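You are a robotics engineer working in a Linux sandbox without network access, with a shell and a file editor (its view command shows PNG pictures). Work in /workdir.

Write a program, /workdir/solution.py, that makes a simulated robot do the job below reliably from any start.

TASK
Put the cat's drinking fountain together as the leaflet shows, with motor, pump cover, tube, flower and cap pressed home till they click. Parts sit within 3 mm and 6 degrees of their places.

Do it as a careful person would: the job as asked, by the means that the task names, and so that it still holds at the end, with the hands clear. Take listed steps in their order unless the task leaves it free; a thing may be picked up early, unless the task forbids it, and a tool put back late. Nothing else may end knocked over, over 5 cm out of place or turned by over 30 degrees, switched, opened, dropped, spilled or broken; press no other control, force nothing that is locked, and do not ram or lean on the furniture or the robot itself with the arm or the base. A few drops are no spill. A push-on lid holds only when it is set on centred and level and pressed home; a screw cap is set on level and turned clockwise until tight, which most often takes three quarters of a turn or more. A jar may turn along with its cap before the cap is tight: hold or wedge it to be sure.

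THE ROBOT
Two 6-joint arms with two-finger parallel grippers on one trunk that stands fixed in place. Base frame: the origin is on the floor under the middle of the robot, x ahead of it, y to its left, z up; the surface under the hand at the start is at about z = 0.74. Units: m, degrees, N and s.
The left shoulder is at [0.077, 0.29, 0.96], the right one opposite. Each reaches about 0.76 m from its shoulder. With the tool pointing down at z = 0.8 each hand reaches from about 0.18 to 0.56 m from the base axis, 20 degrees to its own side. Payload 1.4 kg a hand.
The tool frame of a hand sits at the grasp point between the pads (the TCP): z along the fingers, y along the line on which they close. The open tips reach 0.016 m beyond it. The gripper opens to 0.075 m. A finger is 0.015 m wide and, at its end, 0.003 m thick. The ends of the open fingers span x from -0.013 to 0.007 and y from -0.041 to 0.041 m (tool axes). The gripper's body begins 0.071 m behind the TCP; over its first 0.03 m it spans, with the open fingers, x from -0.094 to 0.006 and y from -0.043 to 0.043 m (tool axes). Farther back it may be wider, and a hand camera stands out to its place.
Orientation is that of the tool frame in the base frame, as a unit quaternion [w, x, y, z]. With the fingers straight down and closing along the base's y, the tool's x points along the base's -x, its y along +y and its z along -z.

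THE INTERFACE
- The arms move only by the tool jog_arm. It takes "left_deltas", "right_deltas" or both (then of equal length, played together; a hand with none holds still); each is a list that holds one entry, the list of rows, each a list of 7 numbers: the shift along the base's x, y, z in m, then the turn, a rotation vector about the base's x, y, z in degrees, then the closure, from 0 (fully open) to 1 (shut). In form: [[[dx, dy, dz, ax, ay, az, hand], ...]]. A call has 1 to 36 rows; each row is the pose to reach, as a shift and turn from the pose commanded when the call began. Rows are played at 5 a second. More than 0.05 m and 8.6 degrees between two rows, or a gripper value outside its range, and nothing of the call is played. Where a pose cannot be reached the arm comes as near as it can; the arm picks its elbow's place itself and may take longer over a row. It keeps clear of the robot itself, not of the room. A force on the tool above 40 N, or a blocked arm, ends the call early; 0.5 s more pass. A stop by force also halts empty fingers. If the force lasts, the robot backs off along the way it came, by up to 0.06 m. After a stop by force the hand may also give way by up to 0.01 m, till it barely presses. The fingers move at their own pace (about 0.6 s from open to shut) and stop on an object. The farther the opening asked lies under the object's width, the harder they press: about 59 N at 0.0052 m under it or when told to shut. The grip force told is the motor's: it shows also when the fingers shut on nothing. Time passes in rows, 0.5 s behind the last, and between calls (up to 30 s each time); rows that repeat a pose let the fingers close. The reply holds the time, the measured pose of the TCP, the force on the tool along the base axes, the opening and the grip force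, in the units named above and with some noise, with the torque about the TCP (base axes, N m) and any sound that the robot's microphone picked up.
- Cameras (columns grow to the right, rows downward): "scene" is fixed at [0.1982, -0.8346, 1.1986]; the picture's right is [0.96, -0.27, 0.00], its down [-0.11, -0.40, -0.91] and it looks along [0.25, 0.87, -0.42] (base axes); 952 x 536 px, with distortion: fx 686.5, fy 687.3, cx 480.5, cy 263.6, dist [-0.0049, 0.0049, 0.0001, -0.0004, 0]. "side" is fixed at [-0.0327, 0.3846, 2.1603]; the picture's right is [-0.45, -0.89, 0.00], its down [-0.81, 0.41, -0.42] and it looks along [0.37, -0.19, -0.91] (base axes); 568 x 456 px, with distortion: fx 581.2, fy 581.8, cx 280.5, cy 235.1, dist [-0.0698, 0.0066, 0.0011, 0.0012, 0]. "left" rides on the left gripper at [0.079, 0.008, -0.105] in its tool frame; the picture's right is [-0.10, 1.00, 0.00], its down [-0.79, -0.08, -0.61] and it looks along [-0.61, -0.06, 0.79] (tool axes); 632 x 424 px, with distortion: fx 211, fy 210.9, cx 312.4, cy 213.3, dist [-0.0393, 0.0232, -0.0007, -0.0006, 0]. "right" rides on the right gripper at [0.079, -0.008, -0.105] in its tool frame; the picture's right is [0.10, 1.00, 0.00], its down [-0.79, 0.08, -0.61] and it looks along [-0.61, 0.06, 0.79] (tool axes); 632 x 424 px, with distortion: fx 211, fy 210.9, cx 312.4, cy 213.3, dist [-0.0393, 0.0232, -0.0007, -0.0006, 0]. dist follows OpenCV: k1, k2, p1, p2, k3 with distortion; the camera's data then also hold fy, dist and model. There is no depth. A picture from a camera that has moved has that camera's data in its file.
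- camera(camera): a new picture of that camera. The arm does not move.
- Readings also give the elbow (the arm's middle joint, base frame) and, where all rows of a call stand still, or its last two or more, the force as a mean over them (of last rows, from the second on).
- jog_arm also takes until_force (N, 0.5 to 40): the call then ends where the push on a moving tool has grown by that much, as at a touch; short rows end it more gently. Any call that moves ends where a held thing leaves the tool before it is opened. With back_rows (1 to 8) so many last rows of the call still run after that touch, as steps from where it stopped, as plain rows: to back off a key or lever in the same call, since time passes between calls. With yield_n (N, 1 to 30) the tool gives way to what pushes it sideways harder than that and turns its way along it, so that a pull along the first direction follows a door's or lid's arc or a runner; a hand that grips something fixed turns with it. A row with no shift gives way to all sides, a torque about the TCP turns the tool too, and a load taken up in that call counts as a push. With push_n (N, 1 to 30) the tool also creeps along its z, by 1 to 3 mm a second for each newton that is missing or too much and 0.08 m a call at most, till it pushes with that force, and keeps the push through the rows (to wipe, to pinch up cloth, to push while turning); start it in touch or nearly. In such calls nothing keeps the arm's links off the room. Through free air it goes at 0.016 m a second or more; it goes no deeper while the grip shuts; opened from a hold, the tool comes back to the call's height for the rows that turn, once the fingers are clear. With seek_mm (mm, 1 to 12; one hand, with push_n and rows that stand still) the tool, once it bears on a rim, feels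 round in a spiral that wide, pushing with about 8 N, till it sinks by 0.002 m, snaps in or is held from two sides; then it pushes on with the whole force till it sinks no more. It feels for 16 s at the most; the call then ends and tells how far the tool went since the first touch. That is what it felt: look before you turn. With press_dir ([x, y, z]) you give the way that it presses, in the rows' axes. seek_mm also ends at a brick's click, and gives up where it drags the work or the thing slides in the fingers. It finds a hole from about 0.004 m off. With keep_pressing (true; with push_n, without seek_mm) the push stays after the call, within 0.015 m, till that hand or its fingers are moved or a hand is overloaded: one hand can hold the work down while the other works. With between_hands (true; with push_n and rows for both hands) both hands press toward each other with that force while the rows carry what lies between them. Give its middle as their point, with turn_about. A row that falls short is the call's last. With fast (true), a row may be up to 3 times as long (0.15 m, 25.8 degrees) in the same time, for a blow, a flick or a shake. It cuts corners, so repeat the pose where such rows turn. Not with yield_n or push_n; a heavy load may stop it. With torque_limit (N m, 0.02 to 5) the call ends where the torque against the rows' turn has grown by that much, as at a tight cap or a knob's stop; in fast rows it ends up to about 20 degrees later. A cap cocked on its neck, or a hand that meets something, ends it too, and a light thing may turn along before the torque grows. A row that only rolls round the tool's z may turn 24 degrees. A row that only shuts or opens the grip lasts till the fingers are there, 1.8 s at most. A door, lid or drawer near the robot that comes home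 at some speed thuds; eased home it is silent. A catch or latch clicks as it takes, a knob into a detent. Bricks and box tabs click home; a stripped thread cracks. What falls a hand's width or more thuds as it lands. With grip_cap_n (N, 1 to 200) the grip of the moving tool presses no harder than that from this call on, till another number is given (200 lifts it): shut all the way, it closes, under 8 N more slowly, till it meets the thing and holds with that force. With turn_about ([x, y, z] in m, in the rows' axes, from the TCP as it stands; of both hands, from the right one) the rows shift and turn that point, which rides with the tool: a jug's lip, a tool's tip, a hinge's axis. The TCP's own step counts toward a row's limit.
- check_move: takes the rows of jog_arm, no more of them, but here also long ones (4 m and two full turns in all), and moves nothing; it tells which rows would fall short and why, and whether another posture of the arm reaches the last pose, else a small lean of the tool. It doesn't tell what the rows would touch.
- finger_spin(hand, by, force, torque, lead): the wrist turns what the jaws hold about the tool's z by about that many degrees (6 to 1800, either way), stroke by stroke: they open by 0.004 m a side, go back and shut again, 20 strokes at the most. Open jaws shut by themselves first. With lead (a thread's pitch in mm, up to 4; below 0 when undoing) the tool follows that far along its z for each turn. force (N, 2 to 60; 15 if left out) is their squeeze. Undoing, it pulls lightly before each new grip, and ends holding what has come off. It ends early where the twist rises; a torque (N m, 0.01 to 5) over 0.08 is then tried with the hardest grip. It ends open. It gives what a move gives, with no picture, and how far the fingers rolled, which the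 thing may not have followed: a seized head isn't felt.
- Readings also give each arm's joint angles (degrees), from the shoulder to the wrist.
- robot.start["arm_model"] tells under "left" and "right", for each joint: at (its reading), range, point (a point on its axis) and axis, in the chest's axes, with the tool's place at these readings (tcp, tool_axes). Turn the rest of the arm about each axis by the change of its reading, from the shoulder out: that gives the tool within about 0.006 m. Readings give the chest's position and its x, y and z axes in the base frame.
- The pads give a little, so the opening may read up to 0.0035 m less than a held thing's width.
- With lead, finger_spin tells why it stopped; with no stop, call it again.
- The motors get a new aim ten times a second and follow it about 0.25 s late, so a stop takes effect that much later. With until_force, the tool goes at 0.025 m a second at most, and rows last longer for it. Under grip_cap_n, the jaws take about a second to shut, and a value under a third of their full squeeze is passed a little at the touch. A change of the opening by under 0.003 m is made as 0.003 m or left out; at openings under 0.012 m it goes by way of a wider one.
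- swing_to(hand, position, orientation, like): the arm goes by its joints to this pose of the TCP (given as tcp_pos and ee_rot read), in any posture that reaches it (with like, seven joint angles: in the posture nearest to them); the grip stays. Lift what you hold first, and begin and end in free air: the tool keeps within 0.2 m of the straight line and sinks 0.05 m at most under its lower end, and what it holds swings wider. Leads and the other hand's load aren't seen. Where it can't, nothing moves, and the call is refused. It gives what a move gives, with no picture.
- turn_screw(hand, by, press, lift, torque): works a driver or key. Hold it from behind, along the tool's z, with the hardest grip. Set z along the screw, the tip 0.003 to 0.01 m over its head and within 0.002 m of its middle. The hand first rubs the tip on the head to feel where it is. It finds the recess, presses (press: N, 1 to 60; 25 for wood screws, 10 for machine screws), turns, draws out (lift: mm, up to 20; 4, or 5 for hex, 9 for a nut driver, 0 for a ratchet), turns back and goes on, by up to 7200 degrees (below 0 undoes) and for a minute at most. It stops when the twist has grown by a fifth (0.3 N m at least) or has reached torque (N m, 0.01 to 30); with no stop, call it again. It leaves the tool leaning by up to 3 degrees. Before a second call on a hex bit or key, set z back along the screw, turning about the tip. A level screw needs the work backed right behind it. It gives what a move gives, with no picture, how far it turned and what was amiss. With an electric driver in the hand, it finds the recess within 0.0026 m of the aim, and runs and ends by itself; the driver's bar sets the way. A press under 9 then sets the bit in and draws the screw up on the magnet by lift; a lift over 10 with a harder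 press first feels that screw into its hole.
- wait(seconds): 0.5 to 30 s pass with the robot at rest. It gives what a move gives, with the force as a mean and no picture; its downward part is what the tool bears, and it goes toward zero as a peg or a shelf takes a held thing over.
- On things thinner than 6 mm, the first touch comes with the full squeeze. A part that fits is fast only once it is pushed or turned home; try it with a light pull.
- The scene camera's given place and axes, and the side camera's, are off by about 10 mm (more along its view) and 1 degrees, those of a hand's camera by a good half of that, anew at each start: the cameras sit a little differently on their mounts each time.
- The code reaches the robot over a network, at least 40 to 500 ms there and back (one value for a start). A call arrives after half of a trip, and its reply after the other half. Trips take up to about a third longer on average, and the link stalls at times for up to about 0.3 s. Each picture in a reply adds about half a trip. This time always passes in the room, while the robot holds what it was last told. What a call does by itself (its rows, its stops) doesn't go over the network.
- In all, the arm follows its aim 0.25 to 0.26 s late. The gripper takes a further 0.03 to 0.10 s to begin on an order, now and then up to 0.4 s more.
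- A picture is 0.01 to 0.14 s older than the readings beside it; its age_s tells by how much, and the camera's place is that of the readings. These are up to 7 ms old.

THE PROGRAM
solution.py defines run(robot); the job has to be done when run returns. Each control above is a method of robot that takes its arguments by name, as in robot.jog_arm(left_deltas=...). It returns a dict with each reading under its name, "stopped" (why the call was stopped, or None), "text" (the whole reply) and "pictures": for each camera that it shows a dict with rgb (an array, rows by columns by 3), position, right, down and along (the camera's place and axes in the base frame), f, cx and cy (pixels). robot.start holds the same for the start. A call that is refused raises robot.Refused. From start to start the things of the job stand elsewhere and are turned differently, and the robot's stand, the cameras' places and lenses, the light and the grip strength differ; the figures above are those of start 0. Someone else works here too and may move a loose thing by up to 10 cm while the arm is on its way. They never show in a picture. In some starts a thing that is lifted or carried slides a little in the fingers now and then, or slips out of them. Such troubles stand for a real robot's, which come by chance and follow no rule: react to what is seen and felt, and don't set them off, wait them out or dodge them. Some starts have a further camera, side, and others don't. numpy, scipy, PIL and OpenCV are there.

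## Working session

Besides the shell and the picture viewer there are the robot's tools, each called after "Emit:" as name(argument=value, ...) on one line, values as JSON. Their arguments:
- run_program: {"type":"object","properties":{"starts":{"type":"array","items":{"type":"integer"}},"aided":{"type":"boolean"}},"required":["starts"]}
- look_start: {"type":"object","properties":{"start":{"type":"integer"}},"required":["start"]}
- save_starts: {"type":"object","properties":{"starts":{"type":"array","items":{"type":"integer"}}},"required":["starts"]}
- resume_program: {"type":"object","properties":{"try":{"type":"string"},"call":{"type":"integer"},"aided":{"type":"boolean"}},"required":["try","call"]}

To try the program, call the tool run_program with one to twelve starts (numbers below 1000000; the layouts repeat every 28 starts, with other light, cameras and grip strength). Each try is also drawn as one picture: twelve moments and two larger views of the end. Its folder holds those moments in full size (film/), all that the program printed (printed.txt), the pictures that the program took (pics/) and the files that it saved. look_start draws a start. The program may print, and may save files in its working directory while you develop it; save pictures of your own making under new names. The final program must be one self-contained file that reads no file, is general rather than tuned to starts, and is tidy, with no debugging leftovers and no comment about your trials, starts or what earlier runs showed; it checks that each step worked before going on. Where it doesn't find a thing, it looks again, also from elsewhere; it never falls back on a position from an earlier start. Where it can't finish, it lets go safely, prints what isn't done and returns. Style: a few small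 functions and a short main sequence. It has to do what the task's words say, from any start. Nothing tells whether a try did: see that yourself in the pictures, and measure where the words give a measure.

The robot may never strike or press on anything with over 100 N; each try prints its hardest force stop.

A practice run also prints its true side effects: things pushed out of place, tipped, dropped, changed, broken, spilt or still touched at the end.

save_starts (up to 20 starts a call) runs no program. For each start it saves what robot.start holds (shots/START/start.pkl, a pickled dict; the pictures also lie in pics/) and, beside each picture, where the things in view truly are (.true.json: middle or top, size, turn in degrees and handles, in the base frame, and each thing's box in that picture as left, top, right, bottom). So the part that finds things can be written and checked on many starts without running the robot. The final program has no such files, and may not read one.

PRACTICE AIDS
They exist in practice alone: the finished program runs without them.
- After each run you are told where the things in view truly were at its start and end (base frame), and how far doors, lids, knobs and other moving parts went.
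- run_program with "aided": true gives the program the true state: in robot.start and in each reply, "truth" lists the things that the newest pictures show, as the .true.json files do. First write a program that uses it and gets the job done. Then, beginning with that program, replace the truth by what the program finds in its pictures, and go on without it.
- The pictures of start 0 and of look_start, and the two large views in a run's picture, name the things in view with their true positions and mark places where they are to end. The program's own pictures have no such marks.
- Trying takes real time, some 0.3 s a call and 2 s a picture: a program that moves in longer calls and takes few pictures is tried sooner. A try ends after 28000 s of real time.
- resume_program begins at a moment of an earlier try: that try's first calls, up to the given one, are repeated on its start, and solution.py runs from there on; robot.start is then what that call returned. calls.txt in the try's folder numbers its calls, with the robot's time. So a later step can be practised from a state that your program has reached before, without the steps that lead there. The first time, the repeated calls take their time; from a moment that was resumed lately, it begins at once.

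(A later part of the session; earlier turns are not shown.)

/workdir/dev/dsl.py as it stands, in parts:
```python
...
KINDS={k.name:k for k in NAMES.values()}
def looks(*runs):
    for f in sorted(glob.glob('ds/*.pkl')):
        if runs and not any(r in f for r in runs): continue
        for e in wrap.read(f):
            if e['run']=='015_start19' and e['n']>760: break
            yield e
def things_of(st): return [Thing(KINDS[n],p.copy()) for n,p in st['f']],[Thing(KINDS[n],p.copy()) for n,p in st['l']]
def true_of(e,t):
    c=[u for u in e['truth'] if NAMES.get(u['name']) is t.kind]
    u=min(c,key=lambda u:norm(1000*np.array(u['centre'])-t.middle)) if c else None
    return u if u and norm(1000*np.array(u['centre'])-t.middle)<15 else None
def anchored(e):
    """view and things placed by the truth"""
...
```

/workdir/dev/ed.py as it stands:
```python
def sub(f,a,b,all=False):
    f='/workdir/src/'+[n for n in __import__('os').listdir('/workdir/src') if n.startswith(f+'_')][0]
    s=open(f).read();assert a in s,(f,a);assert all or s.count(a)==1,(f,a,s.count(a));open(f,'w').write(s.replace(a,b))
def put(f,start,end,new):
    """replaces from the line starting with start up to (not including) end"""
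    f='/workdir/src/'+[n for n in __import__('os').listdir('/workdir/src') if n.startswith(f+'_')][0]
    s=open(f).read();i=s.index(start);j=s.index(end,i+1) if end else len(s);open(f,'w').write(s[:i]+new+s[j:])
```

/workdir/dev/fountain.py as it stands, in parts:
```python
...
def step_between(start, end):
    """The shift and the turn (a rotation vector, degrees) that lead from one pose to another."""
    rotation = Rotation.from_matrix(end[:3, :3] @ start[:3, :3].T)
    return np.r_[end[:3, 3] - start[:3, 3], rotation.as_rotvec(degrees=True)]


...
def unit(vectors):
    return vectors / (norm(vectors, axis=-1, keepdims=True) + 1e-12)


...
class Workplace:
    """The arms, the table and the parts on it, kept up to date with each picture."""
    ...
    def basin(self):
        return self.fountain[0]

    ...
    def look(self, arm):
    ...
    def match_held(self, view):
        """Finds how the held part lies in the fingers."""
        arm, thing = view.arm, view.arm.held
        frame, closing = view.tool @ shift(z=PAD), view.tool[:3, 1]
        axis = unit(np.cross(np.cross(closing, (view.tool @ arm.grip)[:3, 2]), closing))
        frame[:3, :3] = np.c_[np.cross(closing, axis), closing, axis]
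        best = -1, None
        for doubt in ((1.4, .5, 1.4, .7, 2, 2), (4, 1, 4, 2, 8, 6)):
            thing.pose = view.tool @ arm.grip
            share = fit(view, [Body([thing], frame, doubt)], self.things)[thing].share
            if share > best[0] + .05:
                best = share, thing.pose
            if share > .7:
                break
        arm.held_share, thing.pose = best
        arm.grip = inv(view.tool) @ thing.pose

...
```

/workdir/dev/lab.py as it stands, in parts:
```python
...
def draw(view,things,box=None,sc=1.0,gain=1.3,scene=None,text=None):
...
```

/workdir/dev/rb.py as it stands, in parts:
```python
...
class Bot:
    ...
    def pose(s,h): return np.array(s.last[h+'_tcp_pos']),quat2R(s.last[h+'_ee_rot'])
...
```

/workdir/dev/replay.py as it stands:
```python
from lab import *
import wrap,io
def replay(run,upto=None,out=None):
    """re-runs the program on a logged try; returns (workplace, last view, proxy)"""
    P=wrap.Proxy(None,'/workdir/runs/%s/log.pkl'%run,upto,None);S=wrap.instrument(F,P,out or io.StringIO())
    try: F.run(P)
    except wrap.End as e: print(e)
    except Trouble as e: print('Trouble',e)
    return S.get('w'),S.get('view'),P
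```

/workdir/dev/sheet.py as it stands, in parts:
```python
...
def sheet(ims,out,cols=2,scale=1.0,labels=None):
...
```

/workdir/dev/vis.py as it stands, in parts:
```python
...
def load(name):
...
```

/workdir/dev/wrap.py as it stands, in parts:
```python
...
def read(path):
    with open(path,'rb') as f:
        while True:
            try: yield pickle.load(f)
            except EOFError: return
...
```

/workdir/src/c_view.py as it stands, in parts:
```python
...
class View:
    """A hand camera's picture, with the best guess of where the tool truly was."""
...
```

View /workdir/start0/pics/000_scene.png

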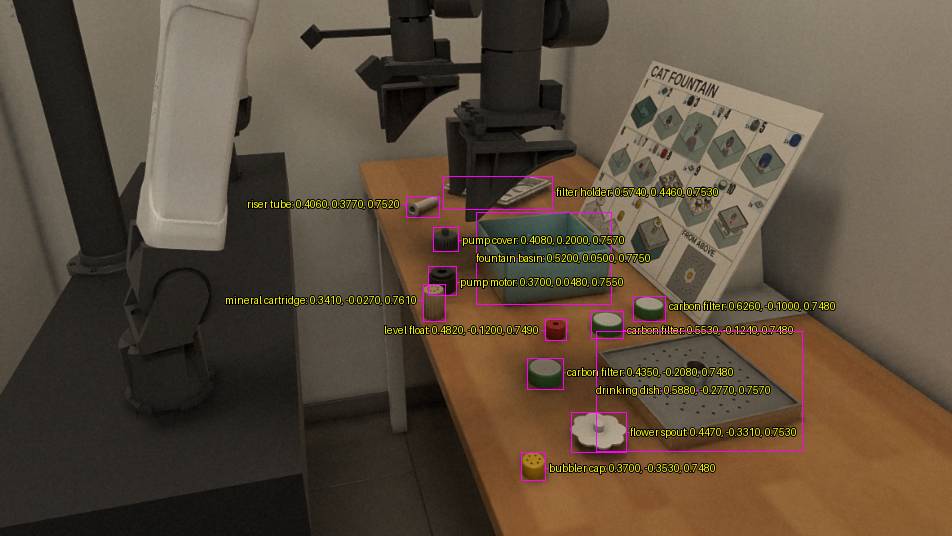

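```bash
cd /workdir/dev; cat ba.py baapply.py dsl.py; cat sh2.py
```

```text
from dsl import *
import collections
from multiprocessing import Pool
def key(k,i):
    if i>=len(k.rims):return (k.name,'flank',k.solids[i-len(k.rims)].outer,0)
    r=k.rims[i];return (k.name,r.shape if not r.dots else 'dots',r.radius,r.height)
KEYS=list(dict.fromkeys(key(k,i) for k in KINDS.values() for i in range(len(k.rims)+len(k.solids))));NP=2*len(KEYS)
def work(run):
    H=np.zeros((NP,NP));G=np.zeros(NP);st=np.zeros((len(KEYS),2,3))
    for e in looks(run+'.'):
        v,T,held,scene=anchored(e);T=[t for t in T if norm(t.middle-v.eye)<360]
        if len(T)<2:continue
        P0=[t.pose.copy() for t in T];dou=[(.35,.35,.3 if t is held or t.pose[2,3]>742 else .05,*[1 if t is held else .3 if t.pose[2,3]>742 else .05]*2,.3 if t.kind.square else 4) for t in T]
        B=[Body([t],shift(*t.middle),d) for t,d in zip(T,dou)];m=fit(v,B,scene,(2.5,2.5,2.5,.5,.5,.5))
        n=6+6*len(T);rows=[]
        for j,t in enumerate(T):
            if m[t].count<12 or m[t].share<.5:continue
            eye=apply(inv(t.pose),v.eye);p,al,ow,sd=t.edges(eye);i=ids(t,eye)
            W=apply(t.pose,p);keep=v.shows(W);keep[keep]=~hidden(W[keep],v.eye,scene,t)
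            E=visible_edges(v,t,scene);p,ow,i,W=p[keep],ow[keep],i[keep],W[keep]
            px=v.project(W);off,sure=v.find_edges(px,E.normals,E.side,2)
            sl=((v.project(W+.01*np.eye(3)[:,None])-px)*E.normals).sum(-1).T/.01
            J=np.zeros((len(W),n+NP));J[:,:6]=np.c_[sl,np.radians(np.cross(W-v.eye,sl))];J[:,6+6*j:12+6*j]=np.c_[sl,np.radians(np.cross(W-t.middle,sl))]
            loc=sl@t.pose[:3,:3];near=((eye-p)*ow).sum(1)>0
            for q in set(i):
                s=i==q;c=KEYS.index(key(t.kind,q));rad=ow[s]
                if q<len(t.kind.rims) and (t.kind.rims[q].dots or t.kind.rims[q].shape=='petals'):rad=unit((p[s]-[t.kind.rims[q].x,t.kind.rims[q].y,0])*[1,1,0])
                if KEYS[c][1]!='blades':J[s,n+2*c]=(loc[s]*rad).sum(1)
                J[s,n+2*c+1]=loc[s,2]
                if norm(t.middle-v.eye)<220:
                  for a in(0,1):
                    z=s&(near!=a);g=sure[z]*(abs(off[z])<.8);st[c,a]+=z.sum(),g.sum(),(g*off[z]).sum()
            rows.append((J,off,E.weight*sure/(1+(off/.7)**2)))
        if len(rows)<2:continue
        J,r,w=map(np.concatenate,zip(*rows));w=w*.5
        A=J.T*w@J;b=J.T@(w*r);f=np.r_[np.full(6,.01),np.ravel(dou)**-2.];mv=np.r_[np.zeros(6),np.ravel([np.r_[t.middle-Thing(t.kind,p).middle,step_between(p,t.pose)[3:]] for t,p in zip(T,P0)])]
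        A[:n,:n]+=np.diag(f);b[:n]-=f*mv;K=np.linalg.solve(A[:n,:n],A[:n,n:]).T
        H+=A[n:,n:]-K@A[:n,n:];G+=b[n:]-K@b[:n]
    return H,G,st
if __name__=='__main__':
    R=Pool(2).map(work,[f[3:-4] for f in sorted(glob.glob('ds/*.pkl'),key=os.path.getsize)[::-1]],1);H,G,st=[sum(x) for x in zip(*R)]
    d=1.5*np.linalg.solve(H+np.eye(NP)*30,G).reshape(-1,2);pickle.dump((KEYS,d),open('ba.pkl','wb'))
    for k,x,s in zip(KEYS,d,st):
        if s[:,0].sum()>100:print(k[0][-6:],k[1][:4],'%g %g'%k[2:],'d %+.2f %+.2f'%tuple(x),*['%.0f%%%+.1f'%(100*a[1]/a[0],a[2]/(a[1]+1)) if a[0]>50 else '-' for a in s],end=' | ')
import pickle,re
KEYS,d=pickle.load(open('ba.pkl','rb'));f='/workdir/src/b_parts.py';s=open(f).read()
def num(x):
    t='%g'%round(x,2);return t[1:] if t.startswith('0.') else t.replace('-0.','-.')
def block(m):
    b=m.group(0);name=re.search(r"'([^']*)'",b).group(1);D={k[2:]:x for k,x in zip(KEYS,d) if k[0]==name and k[1]!='flank'};Fl={k[2]:x[0] for k,x in zip(KEYS,d) if k[0]==name and k[1]=='flank'}
    def rim(m):
        r,h=float(m[1]),float(m[2]);x=D[r,h];return 'Rim(%s, %s,'%(num(r+x[0]),num(h+x[1]))
    def sol(m): return m[0] if name in('basin','filter','filter holder') else '%s%s,'%(m[1],num(float(m[2])+Fl[float(m[2])]))
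    return re.sub(r"(Solid\('\w+', [\d.]+, )([\d.]+),",sol,re.sub(r'Rim\((-?[\d.]+), (-?[\d.]+),',rim,b))
s=re.sub(r'^[A-Z]+ = Kind\(\n(?:    .*\n)+',block,s,flags=re.M);open(f,'w').write(s)
from lab import *
import wrap
KINDS={k.name:k for k in NAMES.values()}
def looks(*runs):
    for f in sorted(glob.glob('ds/*.pkl')):
        if runs and not any(r in f for r in runs): continue
        for e in wrap.read(f):
            if e['run']=='015_start19' and e['n']>760: break
            yield e
def things_of(st): return [Thing(KINDS[n],p.copy()) for n,p in st['f']],[Thing(KINDS[n],p.copy()) for n,p in st['l']]
def true_of(e,t):
    c=[u for u in e['truth'] if NAMES.get(u['name']) is t.kind]
    u=min(c,key=lambda u:norm(1000*np.array(u['centre'])-t.middle)) if c else None
    return u if u and norm(1000*np.array(u['centre'])-t.middle)<15 else None
def anchored(e):
    """view and things placed by the truth"""
    f,l=things_of(e['post']);v=View(e['pic'],e['post']['tool'].copy(),e['mount'],e['width']);held=None if e['held'] is None else l[e['held']]
    if held:held.pose=v.tool@e['post']['grip']
    out=[];offs=[]
    for t in f+l:
        u=true_of(e,t)
        if not u or (u['tilt']>3 and t is not held):continue
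        if t.lying: continue
        c=1000*np.array(u['centre']);d=c-t.middle
        if u['tilt']==0 and t is not held and t in l: d[2]=TABLE-t.pose[2,3]
        if t in f and t.kind is not BASIN: d[2]=TABLE+t.kind.home-t.pose[2,3]
        if t.kind is BASIN:d[2]=TABLE-t.pose[2,3]
        offs.append((norm(t.middle-v.eye),d));t.pose=shifted(t.pose,d)
        if t.kind.square:
            dy=(u['yaw']-angle_of(t.pose[1,0],t.pose[0,0])+45)%90-45;t.pose=t.pose@turn('z',dy)
        out.append(t)
    if offs:v.tool=shifted(v.tool,min(offs,key=lambda o:o[0])[1])
    return v,out,held,f+l
def ids(t,eye):
    n=[len(rim_points(r,eye)[0]) for r in t.kind.rims]+[len(flank_points(s,eye)[0]) for s in t.kind.solids]
    return np.repeat(np.arange(len(n)),n)
from dsl import *
run=sys.argv[1];ns=list(map(int,sys.argv[2].split(',')));sc=float(sys.argv[3]);box=tuple(map(int,sys.argv[4].split(',')));ims=[];raw=len(sys.argv)>5
for e in looks(run):
    if ns and e['n']>=ns[0]:
        ns.pop(0);f,l=things_of(e['post']);v=View(e['pic'],e['post']['tool'],e['mount'],e['width'])
        if e['held'] is not None:l[e['held']].pose=v.tool@e['post']['grip']
        ims.append(draw(v,[] if raw else f+l,box,sc,1.3,text=str(e['n'])))
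sheet(ims,'../v/a.png',min(len(ims),max(1,int(1950/ims[0].shape[1]))))
```

```bash
cd /workdir; cp -r src src_bak1; which git; cd dev; python baapply.py; diff ../src/b_parts.py ../src_bak1/b_parts.py | grep '^<' | head -60; python -c "import lab"; time python ba.py
```

```text
<     [Rim(79.46, 1.72, FOOT, shape='square'), Rim(77.33, 68.37, (LIGHTER, WARMER), shape='bead'),
<      Rim(21.42, 12.76, HOLLOW), Rim(24.39, 14.56, RIDGE), Rim(24.45, 7.98, HOLLOW), Rim(20.17, 8.15, RIDGE),
<      Rim(14.69, 16.67, HOLLOW, 50), Rim(17.91, 16.62, RIDGE, 50), Rim(17.49, 7.7, HOLLOW, 50), Rim(14.61, 7.91, RIDGE, 50),
<      Rim(2.41, 49.3, RIDGE, -50)],
<     'motor', [Solid('black', 6.9, 19.86, 0, 24), Solid('black', 6.9, 16.5, 23, 30)],
<     [Rim(19.62, .48, HOLLOW), Rim(19.84, 23.53, (DARKER, LIGHTER)), Rim(16.45, 28.99, (DARKER, LIGHTER)), Rim(6.84, 29.15, HOLLOW)],
<     'rotor', [Solid('pale', 0, 11.37, 16.5, 29), Solid('black', 0, 6.02, 0, 17)],
<     [Rim(5.99, .15, HOLLOW), Rim(11.25, 17.6, RIDGE), Rim(11.5, 28.73, RIDGE, shape='blades')],
<     'pump cover', [Solid('grey', 0, 19.89, 0, 22), Solid('grey', 3.2, 5.84, 21, 34)],
<     [Rim(19.93, -.01, FOOT), Rim(19.78, 21.3, TOP), Rim(5.88, 22.07, HOLLOW), Rim(5.82, 32.93, TOP), Rim(3.11, 34.16, HOLLOW)],
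<     'sleeve', [Solid('blue', 20.6, 27.9, 0, 32)],
<     [Rim(28, .29, FOOT), Rim(27.8, 31.65, TOP), Rim(20.58, 31.91, HOLLOW)],
<     'tube', [Solid('pale', 6.3, 9.01, 2, 76), Solid('white', 6.3, 14, 0, 3)],
<     [Rim(13.92, .37, RIDGE), Rim(14.06, 2.83, RIDGE), Rim(8.9, 75.22, TOP), Rim(6.04, 76.17, HOLLOW), Rim(7.2, 0, FOOT)],
<     'cartridge', [Solid('beige', 0, 13.95, 0, 42)],
<     [Rim(13.93, 1.06, FOOT), Rim(13.68, 41.2, TOP)],
<     'float', [Solid('red', 3.6, 12.76, 0, 18)],
<     [Rim(12.77, .09, FOOT), Rim(12.77, 17.55, TOP), Rim(3.48, 17.9, HOLLOW)],
<     [Rim(80.32, 13.09, FOOT, shape='square'), Rim(75.55, 18.43, RIDGE, shape='square'), Rim(70.62, 18.45, HOLLOW, shape='square'),
<      Rim(9.89, 26.55, HOLLOW), Rim(13.97, 26.3, TOP), Rim(13.8, 2.58, HOLLOW)]
<        for rim in (Rim(21.62, 7.55, HOLLOW), Rim(24.65, 7.46, RIDGE), Rim(14.97, 2.55, HOLLOW, dots=8))],
<     [Rim(20.54, .78, FOOT), Rim(20.52, 16.57, TOP), Rim(17.8, 16.46, RIDGE)],
<      Solid('grey', 10, 13.97, 17, 35)],
<     [Rim(79.9, 20.68, FOOT, shape='square'), Rim(79.85, .07, FOOT, shape='square'), Rim(10.03, 35.41, HOLLOW), Rim(13.98, 34.75, TOP),
<      Rim(50.21, 17.46, HOLLOW, dots=16), Rim(62.25, 17.43, HOLLOW, dots=24)],
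<     'flower', [Solid('white', 0, 26.5, 15, 18.6), Solid('white', 0, 13.26, 0, 16), Solid('white', 0, 5.35, 18, 26.7)],
<     [Rim(27.98, 18.42, FOOT, shape='petals'), Rim(5.51, 26.5, TOP), Rim(5.35, 18.91, HOLLOW)],
<     'cap', [Solid('yellow', 0, 10.75, 0, 15.5)],
<     [Rim(10.71, .25, FOOT), Rim(10.66, 15.43, TOP)],
basin squa 79.46 1.72 d +0.12 +0.76 93%+0.0 16%-0.1 | basin bead 77.33 68.37 d +0.09 +0.14 83%-0.0 87%+0.0 | basin roun 24.39 14.56 d +0.01 +0.06 74%-0.0 50%+0.1 | basin roun 24.45 7.98 d -0.02 +0.01 63%-0.0 4%+0.1 | basin roun 20.17 8.15 d -0.21 +0.36 2%-0.2 61%+0.0 | basin roun 14.69 16.67 d +0.01 +0.03 93%-0.0 92%-0.1 | basin roun 17.91 16.62 d -0.00 +0.04 89%+0.0 85%+0.0 | basin roun 17.49 7.7 d -0.28 -0.26 64%-0.0 15%-0.3 | basin roun 14.61 7.91 d -0.06 +0.20 - 53%+0.0 | basin roun 2.41 49.3 d -0.03 +0.11 42%-0.0 54%+0.0 | basin flan 17.9 0 d +0.00 -0.00 - 71%-0.0 | basin flan 2.9 0 d -0.18 +0.00 - 56%-0.2 | motor roun 19.62 0.48 d -0.09 -0.10 69%-0.0 49%-0.2 | motor roun 19.84 23.53 d -0.01 -0.00 39%+0.0 91%-0.0 | motor roun 16.45 28.99 d -0.05 -0.03 76%-0.0 60%-0.1 | motor roun 6.84 29.15 d -0.01 +0.01 94%+0.0 80%-0.1 | motor flan 19.86 0 d -0.08 +0.00 - 58%-0.0 | rotor roun 5.99 0.15 d +0.03 +0.08 67%-0.1 70%+0.1 | rotor roun 11.25 17.6 d +0.23 +0.44 91%+0.0 38%+0.3 | rotor blad 11.5 28.73 d +0.00 +0.01 81%+0.4 82%+0.4 | rotor flan 11.37 0 d -0.03 +0.00 - 87%+0.0 | rotor flan 6.02 0 d +0.02 +0.00 - 78%+0.0 |  cover roun 19.93 -0.01 d -0.05 -0.05 85%+0.0 62%+0.0 |  cover roun 19.78 21.3 d +0.02 +0.07 76%+0.0 92%+0.0 |  cover roun 5.88 22.07 d +0.00 -0.02 84%+0.0 47%-0.1 |  cover roun 5.82 32.93 d +0.03 +0.03 59%+0.1 54%+0.2 |  cover roun 3.11 34.16 d +0.04 -0.05 97%+0.1 89%-0.1 |  cover flan 19.89 0 d -0.02 +0.00 - 81%-0.0 |  cover flan 5.84 0 d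 +0.01 +0.00 - 61%+0.0 | sleeve roun 28 0.29 d +0.01 +0.02 89%-0.0 76%+0.2 | sleeve roun 27.8 31.65 d +0.02 +0.04 72%+0.0 97%-0.0 | sleeve roun 20.58 31.91 d +0.01 +0.01 97%-0.0 93%-0.0 | sleeve flan 27.9 0 d +0.02 -0.00 - 92%+0.0 | tube roun 13.92 0.37 d +0.01 +0.33 70%-0.0 86%+0.3 | tube roun 14.06 2.83 d +0.01 +0.04 88%+0.1 90%+0.0 | tube roun 8.9 75.22 d -0.02 -0.08 52%+0.1 73%-0.1 | tube roun 6.04 76.17 d +0.02 -0.01 91%-0.0 74%-0.1 | tube flan 9.01 0 d -0.00 +0.00 - 86%+0.0 | tridge roun 13.93 1.06 d +0.01 +0.03 85%-0.1 78%+0.2 | tridge roun 13.68 41.2 d -0.01 -0.11 72%+0.0 94%-0.1 | tridge flan 13.95 0 d -0.00 +0.00 - 87%+0.0 | float roun 12.77 0.09 d +0.00 -0.07 90%+0.1 66%+0.0 | float roun 12.77 17.55 d +0.01 -0.03 72%-0.0 96%+0.1 | float roun 3.48 17.9 d +0.02 -0.07 96%+0.0 98%+0.0 | float flan 12.76 0 d +0.01 +0.00 - 88%+0.0 | holder squa 80.32 13.09 d -0.11 +0.11 78%-0.0 81%-0.0 | holder squa 75.55 18.43 d -0.01 -0.09 90%+0.1 88%+0.1 | holder squa 70.62 18.45 d -0.02 -0.10 99%-0.1 98%-0.0 | holder roun 9.89 26.55 d +0.01 +0.01 97%-0.0 89%+0.1 | holder roun 13.97 26.3 d -0.04 -0.11 59%-0.0 77%-0.1 | holder roun 13.8 2.58 d -0.13 -0.11 75%-0.0 43%-0.4 | holder roun 21.62 7.55 d -0.01 -0.12 84%-0.0 96%-0.1 | holder roun 24.65 7.46 d -0.01 -0.09 88%+0.1 75%+0.0 | holder dots 14.97 2.55 d +0.02 +0.09 93%-0.2 92%+0.0 | holder flan 14 0 d -0.22 +0.00 - 62%-0.0 | filter roun 20.54 0.78 d +0.01 -0.05 86%-0.0 67%-0.0 | filter roun 20.52 16.57 d -0.00 -0.01 70%+0.1 94%+0.0 | filter roun 17.8 16.46 d +0.00 -0.00 99%-0.0 100%+0.0 | filter flan 17.8 0 d -0.13 +0.00 - 81%-0.1 | filter flan 20.6 0 d -0.04 +0.00 - 80%-0.0 | dish squa 79.9 20.68 d -0.04 -0.25 86%+0.0 83%+0.0 | dish squa 79.85 0.07 d -0.01 -0.06 82%-0.0 82%+0.3 | dish roun 10.03 35.41 d -0.01 -0.19 84%+0.1 89%-0.0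 | dish roun 13.98 34.75 d -0.04 -0.17 38%+0.1 42%+0.2 | dish dots 50.21 17.46 d -0.07 -0.11 65%-0.3 77%-0.3 | dish dots 62.25 17.43 d -0.08 -0.10 63%-0.3 74%-0.2 | dish flan 13.97 0 d -0.00 +0.00 - 39%+0.1 | flower peta 27.98 18.42 d +0.00 -0.13 90%-0.0 91%-0.0 | flower roun 5.51 26.5 d -0.00 -0.10 62%+0.0 57%+0.1 | flower roun 5.35 18.91 d +0.07 -0.06 88%+0.0 55%+0.0 | cap roun 10.71 0.25 d +0.00 -0.06 91%+0.0 61%+0.1 | cap roun 10.66 15.43 d +0.02 -0.06 66%+0.1 96%+0.0 | cap flan 10.75 0 d +0.00 +0.00 - 89%+0.0 | which: no git in (/usr/local/sbin:/usr/local/bin:/usr/sbin:/usr/bin:/sbin:/bin)

real	1m4.829s
user	2m1.746s
sys	0m0.996s
```

```bash
cd /workdir/dev; python baapply.py; python -c "import lab"; cat mkds.py; grep -h -A0 -E "SINK|seated|TROUBLE" ../runs/015_start{0,2}/trace.txt | cut -c1-110 | head -90
```

```text
# replays runs with the code they ran with and stores each look with the state before and after it
from replay import *
import copy
def state(w): return dict(f=[(t.kind.name,t.pose.copy()) for t in w.fountain],l=[(t.kind.name,t.pose.copy()) for t in w.loose])
for run in sys.argv[1:]:
    P=wrap.Proxy(None,'/workdir/runs/%s/log.pkl'%run,None,None);out=open('ds/%s.pkl'%run,'wb')
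    if not hasattr(F,'_look'):F._look=F.Workplace.look
    def look(w,arm):
        pre=state(w);pre.update(tool=arm.tool,grip=None if arm.held is None else arm.grip.copy(),doubt=arm.doubt(arm.reading))
        v=F._look(w,arm);post=state(w);post.update(tool=v.tool,grip=None if arm.held is None else arm.grip.copy())
        pic=dict(P.o['pictures'][arm.hand]);pic['rgb']=np.asarray(pic['rgb'],np.uint8)
        fr=sys._getframe(1);names=[]
        while fr and len(names)<3:names.append(fr.f_code.co_name);fr=fr.f_back
        pickle.dump(dict(run=run,n=P.n,hand=arm.hand,pic=pic,mount=arm.mount,width=arm.width,reading=arm.reading,pre=pre,post=post,held=w.loose.index(arm.held) if arm.held else None,truth=P.truth,where=names),out)
        return v
    F.Workplace.look=look
    try:F.run(P)
    except BaseException as e:print(run,P.n,repr(e)[:80])
#65 SINK left 748.0 36
--
#80  seated motor off [ 0.1  0.  -0.3] ([0.748, 0.778], 0, -145.0) -87.0
--
#90 TROUBLE Trouble the rotor lies badly in the fingers
--
#93 SINK left 740.0 4
--
#131 SINK left 760.5 16
--
#148 SINK left 760.5 16
--
#163  seated rotor off [-0.  -0.  -0.2] ([0.76, 0.789], 0, 63.0) -87.0
--
#184 SINK left 772.0 36
--
#201  seated pump cover off [-0.1 -0.1 -0.2] ([0.772, 0.806], 0, 134.0) -87.0
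--
#226 SINK left 754.8 16
--
#245  seated sleeve off [ 0.  -1.  -0.1] ([0.755, 0.787], 0, -128.0) -87.0
--
#262 SINK left 754.2795684568919 3
--
#290 SINK right 740.0 3
--
#318 SINK left 794.0 36
--
#333  seated tube off [-0.4 -0.  -0.2] ([0.794, 0.87], 0, -16.0) -87.0
--
#344 TROUBLE Trouble the cartridge lies badly in the fingers
--
#347 SINK right 740.0 4
--
#411 SINK right 748.0 16
--
#441 SINK right 748.0 16
--
#454  seated cartridge off [-0.2  0.9  0.8] ([0.749, 0.791], 1, 48.0) -87.0
--
#470 SINK right 740.0 3
--
#502 SINK left 773.0 16
--
#514  seated float off [-0.8 -0.9 -0.2] ([0.748, 0.766], 0, -68.0) -87.0
--
#530 SINK left 799.0 16
--
#551  seated filter holder off [ 0.  -0.1  0.5] ([0.799, 0.826], 0, -177.0) -87.0
--
#572 SINK right 802.0 16
--
#585  seated filter off [ 1.  -0.1  0.4] ([0.802, 0.819], 0, -4.0) -87.0
--
#615 SINK right 802.0 16
--
#629  seated filter off [0.9 1.1 0.3] ([0.802, 0.819], 0, 149.0) -87.0
--
#659 SINK left 802.0 16
--
#675  seated filter off [0.7 0.3 0.5] ([0.802, 0.819], 0, -33.0) -87.0
--
#709 SINK right 802.0 16
--
#725  seated filter off [1.  1.  0.5] ([0.802, 0.819], 0, -69.0) -87.0
--
#745 SINK right 810.0 16
--
#775 SINK right 810.0 16
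--
#805 SINK right 810.0 16
--
#826  seated dish off [ 0.7 -1.3  2.3] ([0.813, 0.848], 0, -87.0) -87.0
--
#846 SINK right 855.0 36
--
#875 SINK right 855.0 36
--
#886 SINK right 855.0 36
--
#903 SINK right 855.0 36
--
#906 TROUBLE Trouble the flower does not go home
--
#909 SINK right 740.0 4
--
#953 SINK left 855.0 36
--
#970  seated flower off [-0.5 -1.5  3.4] ([0.859, 0.886], 0, -58.0) -87.0
--
```

```bash
cd /workdir/dev; cat > ev.py <<'E'
from dsl import *
from multiprocessing import Pool
class FA(Arm):
    def __init__(s,e,tool,doubt):
        s.e=e;s._tool=tool;s._d=doubt;s.mount=e['mount'];s.held=s.grip=None;s.hand=e['hand'];s.error=np.zeros(9)
    tool=property(lambda s:s._tool);width=property(lambda s:s.e['width']);reading=property(lambda s:s.e['reading'])
    def doubt(s,r):return s._d
    def learn(s,r,seen):s._tool=seen
    def truly(s,r,error=None):return s._tool
    def view(s):
        v=View(s.e['pic'],s._tool,s.mount,s.width);v.arm=s;v.reading=s.reading;return v
def world(e,st='pre'):
    w=Workplace.__new__(Workplace);w.fountain,w.loose=things_of(e[st]);a=FA(e,e[st]['tool'].copy(),e['pre']['doubt'])
    if e['held'] is not None:a.held=w.loose[e['held']];a.grip=e[st]['grip'].copy()
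    for t in w.fountain[1:]:t.pose[2,3]=w.basin.pose[2,3]+t.kind.home
    w.follow=lambda *a:None
    return w,a
def rel(e,w,t):
    u,b=true_of(e,t),true_of(e,w.basin)
    if not(u and b):return None
    return 1000*(np.array(u['centre'])-b['centre'])-(t.middle-w.basin.middle)
def work(run):
    out=[];prev=None
    for e in looks(run+'.'):
        if e['held'] is None or 'line_up' not in e['where']:prev=None;continue
        w,a=world(e)
        if prev is not None and prev[0]==e['held']:a.grip=prev[1]
        try:v=w.look(a)
        except Trouble:continue
        prev=e['held'],a.grip
        t=a.held;gap=t.pose[2,3]-TABLE-t.kind.mouth
        if gap>9:continue
        d=rel(e,w,t);w0,a0=world(e,'post');a0.held.pose=a0.tool@a0.grip;d0=rel(e,w0,a0.held)
        if d is None or d0 is None:continue
        ray=unit(t.pose[:3,3]-v.eye);fw=unit(ray*[1,1,0]);R=np.array([fw,np.cross([0,0,1],fw),[0,0,1]]);up=np.cross(ray,R[1])
        out.append((t.kind.name,run,e['n'],R@d0,R@d,np.array([ray@d,up@d]),a.held_share))
    return out
if __name__=='__main__':
    O=sum(Pool(2).map(work,[f[3:-4] for f in sorted(glob.glob('ds/*.pkl'),key=os.path.getsize)[::-1]],1),[]);pickle.dump(O,open('ev.pkl','wb'))
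    np.set_printoptions(precision=2)
    for k in KINDS:
        o=[x for x in O if x[0]==k]
        if o:print('%-13s %3d'%(k,len(o)),*['%s ±%s'%(np.median([x[j] for x in o],0),1.48*np.median(abs(np.array([x[j] for x in o])-np.median([x[j] for x in o],0)),0)) for j in(4,5)],'old',np.median([x[3] for x in o],0),'bad',[(x[1][9:],x[2]) for x in o if norm(x[4][:2])>2][:5])
E
time python ev.py
```

```text
motor          22 [ 3.42  0.05 -2.97] ±[5.54 0.66 3.  ] [4.58 0.62] ±[5.79 1.53] old [-0.92 -0.21  0.66] bad [('19', 45), ('19', 48), ('19', 57), ('2', 141), ('9', 102)]
rotor          26 [-0.36  0.32 -0.07] ±[0.7  0.49 0.72] [-0.17 -0.29] ±[0.88 0.26] old [-2.58  0.5   2.59] bad [('7', 150)]
pump cover     17 [ 0.66 -0.44 -0.61] ±[0.35 0.35 0.64] [0.84 0.03] ±[0.61 0.61] old [ 0.18 -0.63  0.11] bad []
sleeve         20 [ 0.1  -0.34 -0.37] ±[0.63 1.02 0.65] [ 0.2  -0.02] ±[1.02 0.32] old [-0.03 -0.25  0.33] bad [('9', 278), ('9', 291)]
tube            5 [ 2.01  0.8  -1.03] ±[1.06 0.63 0.95] [2.03 0.9 ] ±[0.99 0.13] old [ 1.2   1.09 -1.38] bad [('19', 328), ('2', 375), ('2', 386)]
cartridge      17 [ 0.9   0.08 -0.1 ] ±[1.25 0.26 0.65] [0.74 0.31] ±[1.37 0.49] old [ 1.15  0.01 -0.3 ] bad []
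float          21 [ 1.16 -0.14 -1.05] ±[0.78 0.6  0.63] [ 1.56 -0.02] ±[1.01 0.34] old [ 2.39 -0.18 -1.89] bad [('0', 494), ('0', 496), ('0', 499), ('0', 502)]
filter holder   5 [ 0.47 -0.3   0.64] ±[0.46 0.58 1.12] [0.07 0.94] ±[0.24 0.58] old [ 0.57  0.06 -2.21] bad [('0', 530)]
filter         29 [ 0.01 -0.22  0.47] ±[0.45 0.69 0.62] [-0.27  0.29] ±[0.75 0.52] old [-0.39 -0.34  1.12] bad [('19', 512), ('19', 521)]
dish           17 [-1.54  0.21 -0.54] ±[1.11 1.98 4.07] [-1.53 -0.46] ±[3.8  3.89] old [-1.91  0.04 -0.15] bad [('2', 910), ('2', 916), ('2', 922), ('2', 961), ('0', 745)]
flower         16 [-7.04 -6.12  0.39] ±[ 8.36 10.35  2.51] [-6.52 -3.27] ±[5.   6.97] old [-7.56 -6.65  1.57] bad [('2', 1004), ('0', 846), ('0', 860), ('0', 866), ('0', 872)]
cap             9 [-1.53 -0.95  1.18] ±[0.82 1.05 0.68] [-2.36  0.2 ] ±[0.33 0.86] old [ 0.18 -0.63  2.12] bad [('0', 991), ('0', 993), ('0', 997), ('0', 1001)]
real	0m31.617s
user	0m56.229s
sys	0m0.346s
```

```bash
cd /workdir/dev; sed -n '/^BASIN/,/^ROTOR/p' ../src/b_parts.py; cat > sh3.py <<'E'
from ev import *
run=sys.argv[1];ns=list(map(int,sys.argv[2].split(',')));sc=float(sys.argv[3]);box=tuple(map(int,sys.argv[4].split(',')));ims=[];mode=sys.argv[5] if len(sys.argv)>5 else ''
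for e in looks(run):
    if ns and e['n']>=ns[0]:
        ns.pop(0);w,a=world(e);t0=a.tool;v=w.look(a)
        print(e['n'],step_between(t0,a.tool),a.held and rel(e,w,a.held),a.held and a.held_share,w.shares.get(w.basin),e['pre']['doubt'])
        if mode=='true':v,T,h,scene=anchored(e);ims.append(draw(v,T,box,sc,1.3,scene,text=str(e['n'])))
        else:ims.append(draw(v,[] if mode=='raw' else w.things,box,sc,1.3,text=str(e['n'])))
sheet(ims,'../v/a.png',min(len(ims),max(1,int(1950/ims[0].shape[1]))))
E
python sh3.py start19 45,57 1.5 0,0,632,424; python - <<'E'
import pickle,numpy as np
np.set_printoptions(precision=1,suppress=True)
for x in pickle.load(open('ev.pkl','rb')):
    if x[0]=='motor':print(x[1:5],x[6].round(2))
E
```

```text
BASIN = Kind(
    'basin',
    [Solid('teal', 75.8, 79.5, 0, 69.5, square=True), Solid('teal', 0, 79.5, 0, 8, square=True),
     Solid('teal', 20.6, 24.5, 7, 14.3), Solid('teal', 14.9, 17.9, 7, 16.3, 50), Solid('teal', 0, 2.9, 7, 48, -50)],
    [Rim(79.58, 2.48, FOOT, shape='square'), Rim(77.42, 68.51, (LIGHTER, WARMER), shape='bead'),
     Rim(21.42, 12.76, HOLLOW), Rim(24.4, 14.62, RIDGE), Rim(24.43, 7.99, HOLLOW), Rim(19.96, 8.51, RIDGE),
     Rim(14.7, 16.7, HOLLOW, 50), Rim(17.91, 16.66, RIDGE, 50), Rim(17.21, 7.44, HOLLOW, 50), Rim(14.55, 8.11, RIDGE, 50),
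     Rim(2.38, 49.41, RIDGE, -50)],
    width=4, grip=50, turns=(0, 90, 180, 270))
MOTOR = Kind(
    'motor', [Solid('black', 6.9, 19.78, 0, 24), Solid('black', 6.9, 16.5, 23, 30)],
    [Rim(19.53, .38, HOLLOW), Rim(19.83, 23.53, (DARKER, LIGHTER)), Rim(16.4, 28.96, (DARKER, LIGHTER)), Rim(6.83, 29.16, HOLLOW)],
    width=40, grip=12, mouth=14.5, home=8, clicks=True)
ROTOR = Kind(
45 [ 0.  -0.7 -0.8  0.4  0.3 -0. ] [ 5.1 -3.8 -5.6] 0.7042359352111817 (np.int64(327), np.float64(0.6552843566334575)) [2.1 2.  2.  0.3 0.3 0.3]
57 [-0.2  0.2 -0.7  0.2  0.1  0.1] [ 4.5 -1.5 -2.4] 0.6687721440821518 (np.int64(329), np.float64(0.6981848163082969)) [2.  2.  2.  0.3 0.3 0.3]
('015_start19', 45, array([-1.3,  0.3, -0. ]), array([ 6.5,  0.1, -5.7])) 0.75
('015_start19', 48, array([-1.3,  1.1,  0.8]), array([ 5.3,  0.9, -4.1])) 0.72
('015_start19', 57, array([-0.9,  1.1,  0.6]), array([ 6.7,  1.5, -5.2])) 0.67
('015_start2', 141, array([-1.2,  0.8,  1.5]), array([ 7.1,  1.1, -4.7])) 0.69
('015_start9', 96, array([-1.1, -0.1,  0.7]), array([-0.7,  0.2, -0.2])) 0.52
('015_start9', 102, array([-0.5, -0.2,  0.4]), array([ 3.8,  0.1, -3.6])) 0.69
('015_start9', 109, array([-0.9, -0.3,  1.2]), array([ 5.4, -0.5, -3.4])) 0.72
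('015_start9', 115, array([-0.8, -0.6,  0.4]), array([ 4.2, -0.7, -3.4])) 0.7
('015_start9', 121, array([ 1.4,  0.2, -0.4]), array([ 2.8,  0. , -1.8])) 0.73
('015_start9', 124, array([-0.2, -0.6,  0.1]), array([ 8.4,  0.1, -5.4])) 0.67
('015_start9', 130, array([-0.5, -0.7,  0.3]), array([ 3. , -1.3, -2.6])) 0.59
('015_start7', 94, array([-1.5, -0.6,  1.8]), array([-3.1, -0.1,  1.2])) 0.53
('015_start7', 100, array([-1.9, -0.7,  1.1]), array([-4. , -0.3,  0.4])) 0.46
('015_start7', 102, array([-1.7, -0.9,  0.8]), array([-4.2, -0.6,  0.5])) 0.51
('015_start7', 108, array([-2. , -0.5,  1.8]), array([-4.9, -0.3,  1.6])) 0.42
('015_start7', 114, array([-2. , -1.1,  1.3]), array([-4.6, -0.9,  1.1])) 0.51
('015_start17', 58, array([-0.9, -0.1,  1.5]), array([-0.4,  0.2,  0.5])) 0.54
('015_start17', 64, array([ 2.5,  0.9, -1.5]), array([ 1.8,  0.8, -1.1])) 0.65
('015_start17', 70, array([ 0.8,  0.3, -0.2]), array([ 1.6,  0.4, -1.2])) 0.5
('015_start17', 77, array([ 6.7, -0.2, -3.7]), array([ 7.3, -0.1, -4.7])) 0.73
('015_start17', 81, array([ 2.8, -0.9, -1.2]), array([ 7.7, -0.5, -4.5])) 0.5
('015_start17', 90, array([-0.6,  0.2,  0.7]), array([ 7.4,  1.7, -5.6])) 0.64
```

View /workdir/v/a.png

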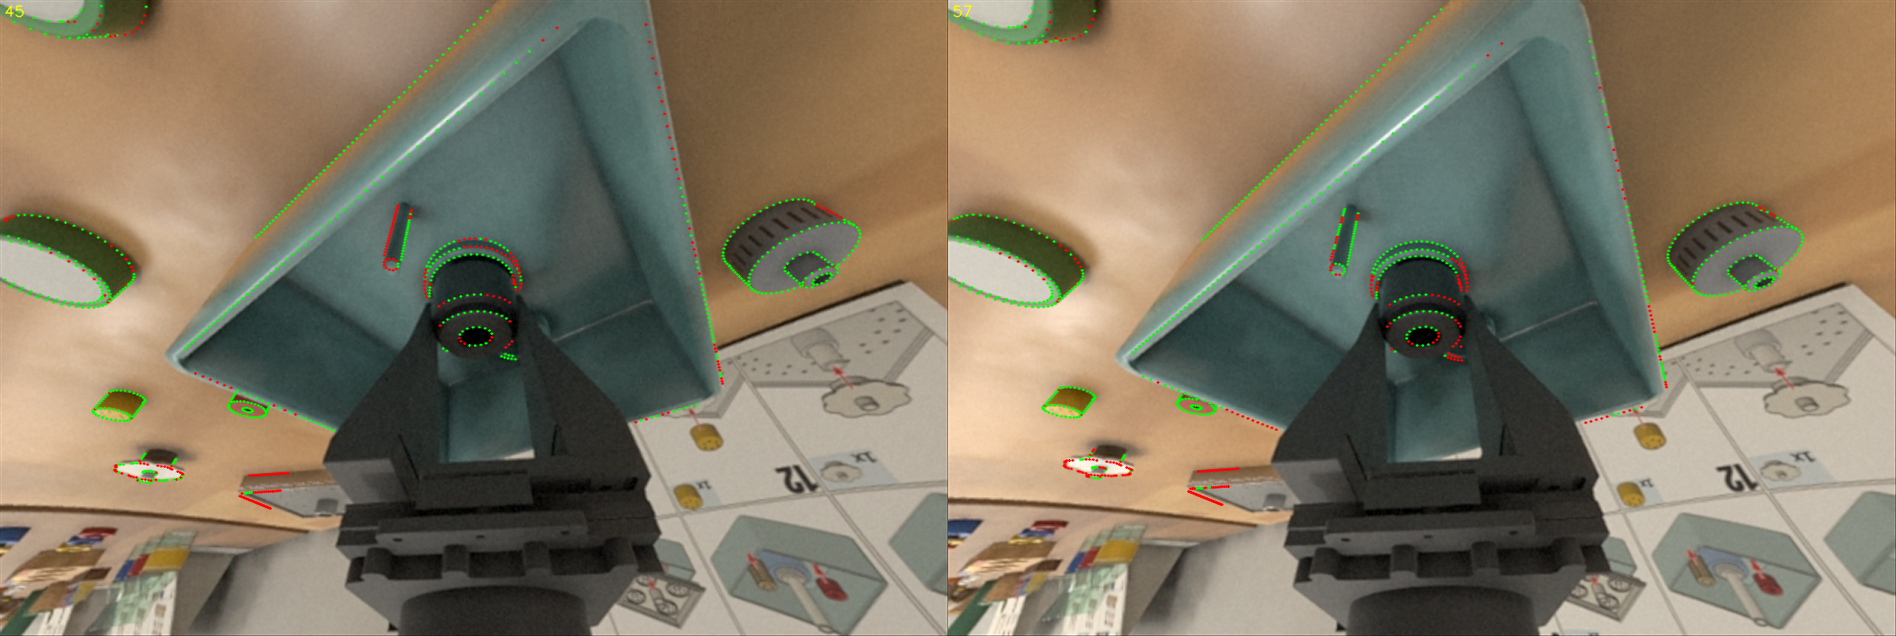

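```bash
cd /workdir/dev; python - <<'E'
from ed import *
sub('h',"for doubt in ((1.4, .5, 1.4, .7, 2, 2), (4, 1, 4, 2, 8, 6)):","for doubt in ((1 if thing.kind.square else .04, .5, 1.4, .7, 2, 2), (4, 1, 4, 2, 8, 6)):")
sub('h',"if share > best[0] + .05:","if share > best[0] + .2:")
s=open('ev.py').read()
s=s.replace("""        if e['held'] is None or 'line_up' not in e['where']:prev=None;continue
        w,a=world(e)
""","""        if e['held'] is None:
            prev=None;last=e;continue
        w,a=world(e)
        if prev is None and last is not None:
            w1,a1=world(last);w1.look(a1);w2,a2=world(last,'post')
            t1,t2=[min(x.loose,key=lambda t:norm(t.middle-a.held.middle)+1000*(t.kind is not a.held.kind)) for x in(w1,w2)]
            d=(inv(a1.tool)@t1.pose-inv(a2.tool)@t2.pose)[:3,3];a.grip[:3,3]+=d*[1,0,1]
""").replace("out=[];prev=None","out=[];prev=last=None").replace("        if gap>9:continue","        if gap>9 or 'line_up' not in e['where']:continue")
open('ev.py','w').write(s)
E
python ev.py;  python - <<'E'
import pickle,numpy as np
np.set_printoptions(precision=1,suppress=True)
O=pickle.load(open('ev.pkl','rb'))
for k in 'motor','rotor','pump cover','sleeve','tube','cartridge','float','filter holder','filter','dish','flower','cap':
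    D={}
    for x in O:
        if x[0]==k:D.setdefault((x[1][9:],x[2]//(45 if k=='filter' else 2000)),[]).append(np.r_[x[5],x[4][1]])
    print(k,*['%s%s'%(r[0],np.median(v,0)) for r,v in D.items()])
E
```

```text
motor          29 [-0.64  0.11  0.12] ±[0.71 0.83 0.82] [-0.61 -0.3 ] ±[0.92 0.4 ] old [-0.92 -0.09  0.73] bad [('19', 45), ('19', 48), ('19', 54), ('19', 57), ('7', 108)]
rotor          29 [-0.3   0.27 -0.24] ±[0.88 0.5  0.9 ] [ 0.06 -0.29] ±[1.03 0.24] old [-2.62  0.51  2.82] bad []
pump cover     17 [ 0.08 -0.46 -0.3 ] ±[0.28 0.52 0.63] [ 0.14 -0.01] ±[0.36 0.64] old [ 0.18 -0.63  0.11] bad []
sleeve         20 [-0.17 -0.33 -0.04] ±[0.75 1.02 0.87] [-0.26 -0.08] ±[0.93 0.37] old [-0.03 -0.25  0.33] bad [('9', 278), ('9', 291)]
tube            5 [0.43 0.84 0.03] ±[0.23 0.27 0.65] [0.33 0.46] ±[0.39 0.24] old [ 1.21  1.09 -1.38] bad []
cartridge      17 [ 1.72  0.14 -1.16] ±[1.03 0.25 0.62] [2.04 0.35] ±[1.1  0.52] old [ 1.15  0.01 -0.3 ] bad [('0', 388), ('0', 394), ('0', 400), ('0', 403), ('0', 411)]
float          21 [ 0.1  -0.13  0.04] ±[0.97 0.61 0.59] [ 0.02 -0.11] ±[0.93 0.59] old [ 2.39 -0.18 -1.89] bad [('2', 514), ('2', 526)]
filter holder   5 [ 0.46 -0.3   0.64] ±[0.45 0.58 1.13] [0.07 0.94] ±[0.24 0.58] old [ 0.57  0.06 -2.21] bad [('0', 530)]
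filter         29 [-0.58 -0.17  0.56] ±[1.15 0.67 0.69] [-0.76  0.3 ] ±[1.03 0.44] old [-0.39 -0.34  1.12] bad [('19', 512), ('19', 521), ('2', 785)]
dish           14 [-2.08  0.09  1.72] ±[0.75 2.66 4.55] [-2.92  1.1 ] ±[2.89 2.48] old [-2.3   0.12  1.97] bad [('19', 735), ('2', 910), ('2', 916), ('2', 922), ('2', 961)]
flower         18 [-1.92 -0.23 -0.09] ±[5.09 2.24 2.62] [-3.51  0.7 ] ±[6.22 1.66] old [-2.23 -0.92  2.15] bad [('2', 1004), ('2', 1029), ('0', 846), ('0', 860), ('0', 866)]
cap             9 [-1.05 -0.96  0.96] ±[0.7  1.06 0.56] [-1.81  0.23] ±[0.33 0.86] old [ 0.18 -0.63  2.12] bad [('0', 991), ('0', 993), ('0', 997), ('0', 1001)]
motor 19[8.1 1.6 0.7] 2[-0.7 -0.1  0.5] 0[ 0.1 -0.3  0.1] 9[-0.7 -0.7 -0.6] 7[ 0.7 -0.4 -0.5] 12[-1.1 -0.   0.7] 17[-1.2 -0.4  0.6]
rotor 19[ 0.2 -0.7  0.4] 2[-2.2 -0.1  0.7] 0[-1.3 -0.5  0.3] 9[-1.4 -0.3  0.6] 7[-1.5 -0.8  0.5] 12[ 0.6 -0.2 -0.6]
pump cover 19[-0.1  0.7 -0.8] 2[ 0.5 -0.6 -0.6] 0[ 0.3 -0.  -0.2] 9[-0.   0.1 -0.7] 7[-0.1 -0.2  0.2] 12[ 2.6 -0.  -0.4]
sleeve 19[ 2.2  0.1 -0.2] 2[ 0.7 -1.  -0.2] 0[-0.7  0.  -1.5] 9[ 0.2 -0.4  0.3] 7[-0.8 -0.1 -1.3] 12[-0.1  0.2  0.2]
tube 19[0.5 0.2 0.9] 2[0.1 0.5 1. ] 0[-0.9  0.1 -0. ]
cartridge 19[-1.7 -0.1  0.1] 2[ 2.   0.3 -0.1] 0[2.7 0.7 0.3]
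float 19[-0.4 -0.1 -0.2] 2[-0.  -0.3  0.4] 0[ 0.6 -0.2 -0.5]
filter holder 19[-0.6  1.3  0.1] 2[ 0.2  1.1 -0.3] 0[ 0.9 -1.7 -2.3]
filter 19[-0.9 -0.1 -1.6] 19[-0.6  0.9  0.3] 19[ 0.9 -0.2 -0.7] 19[ 1.1  0.3 -1.1] 2[-0.4  1.2 -0.4] 2[ 1.8  0.9 -1. ] 2[-0.2  0.7  0.1] 2[-1.2  0.4  0.7] 0[-0.7  0.2  0.1] 0[0.4 0.3 0.1] 0[-1.5 -0.3 -0.3] 0[-1.8  0.4  0.4]
dish 19[ 5.4 -0.5 -0. ] 2[-5.   2.8  1. ] 0[-1.1 -1.9 -4.6]
flower 2[-3.2  1.2  0.7] 0[ -8.3  -7.6 -13.3]
cap 2[-1.4  0.2  0.9] 0[-1.8  0.3 -1.2]
```

```bash
cd /workdir/dev; python sh3.py start0. 738,745,770 1.0 0,0,632,424; cp ../v/a.png ../v/b.png; python sh3.py start0. 836,846,860 1.0 0,0,632,424; cp ../v/a.png ../v/c.png;  python sh3.py start2. 900,910,1004 1.0 0,0,632,424; python -c "
import cv2,numpy as np
cv2.imwrite('../v/a.png',np.vstack([cv2.imread('../v/%s.png'%c) for c in 'bca']))"
```

```text
739 [-0.1  0.   0.8  0.   0.1 -0.1] [-4.5 -5.2 -3.4] 0.8397138379115364 (np.int64(68), np.float64(0.661958387669395)) [2.1 2.1 2.  0.3 0.3 0.3]
745 [ 0.2  0.   0.6  0.   0.  -0. ] [-4.3 -6.2 -4.4] 0.8523662820362687 (np.int64(76), np.float64(0.6141603416518161)) [2.  2.  2.  0.3 0.3 0.3]
773 [ 0.1  0.  -0.3  0.  -0.3 -0. ] [ 2.  -6.6 -0.2] 0.8474756277603052 (np.int64(89), np.float64(0.9325842696629213)) [2.  2.  2.  0.3 0.3 0.3]
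836 [ 0.  -0.1 -1.5  0.3 -0.1 -0. ] [ -2.1 -12.3   0.5] 0.9318181818181818 (np.int64(179), np.float64(0.9385474860335196)) [2.  2.  2.  0.3 0.3 0.3]
846 [ 0.  0. -0.  0. -0.  0.] [ -2.7 -17.4   0.1] 0.7545918551358309 None [2.  2.  2.  0.3 0.3 0.3]
860 [ 0.  0. -0.  0. -0.  0.] [ -3.1 -19.2   0.2] 0.7540320483121005 None [2.  2.  2.  0.3 0.3 0.3]
901 [ 0.6 -0.1 -0.9 -0.3 -0.   0. ] [-0.5 -0.4  3.8] 0.8320044913719989 (np.int64(137), np.float64(0.7959266161396555)) [2.  2.  2.  0.3 0.3 0.3]
910 [ 0.6 -0.3 -0.4 -0.2 -0.  -0. ] [-2.  -1.2  5. ] 0.8349409322400183 (np.int64(135), np.float64(0.7908762613932292)) [2.  2.  2.  0.3 0.3 0.3]
1004 [ 0.1  0.6  2.   0.1  0.4 -0. ] [-1.5 -0.6  2.4] 0.7822948721952216 (np.int64(486), np.float64(0.6501522437044622)) [2.  2.  2.  0.3 0.3 0.3]
```

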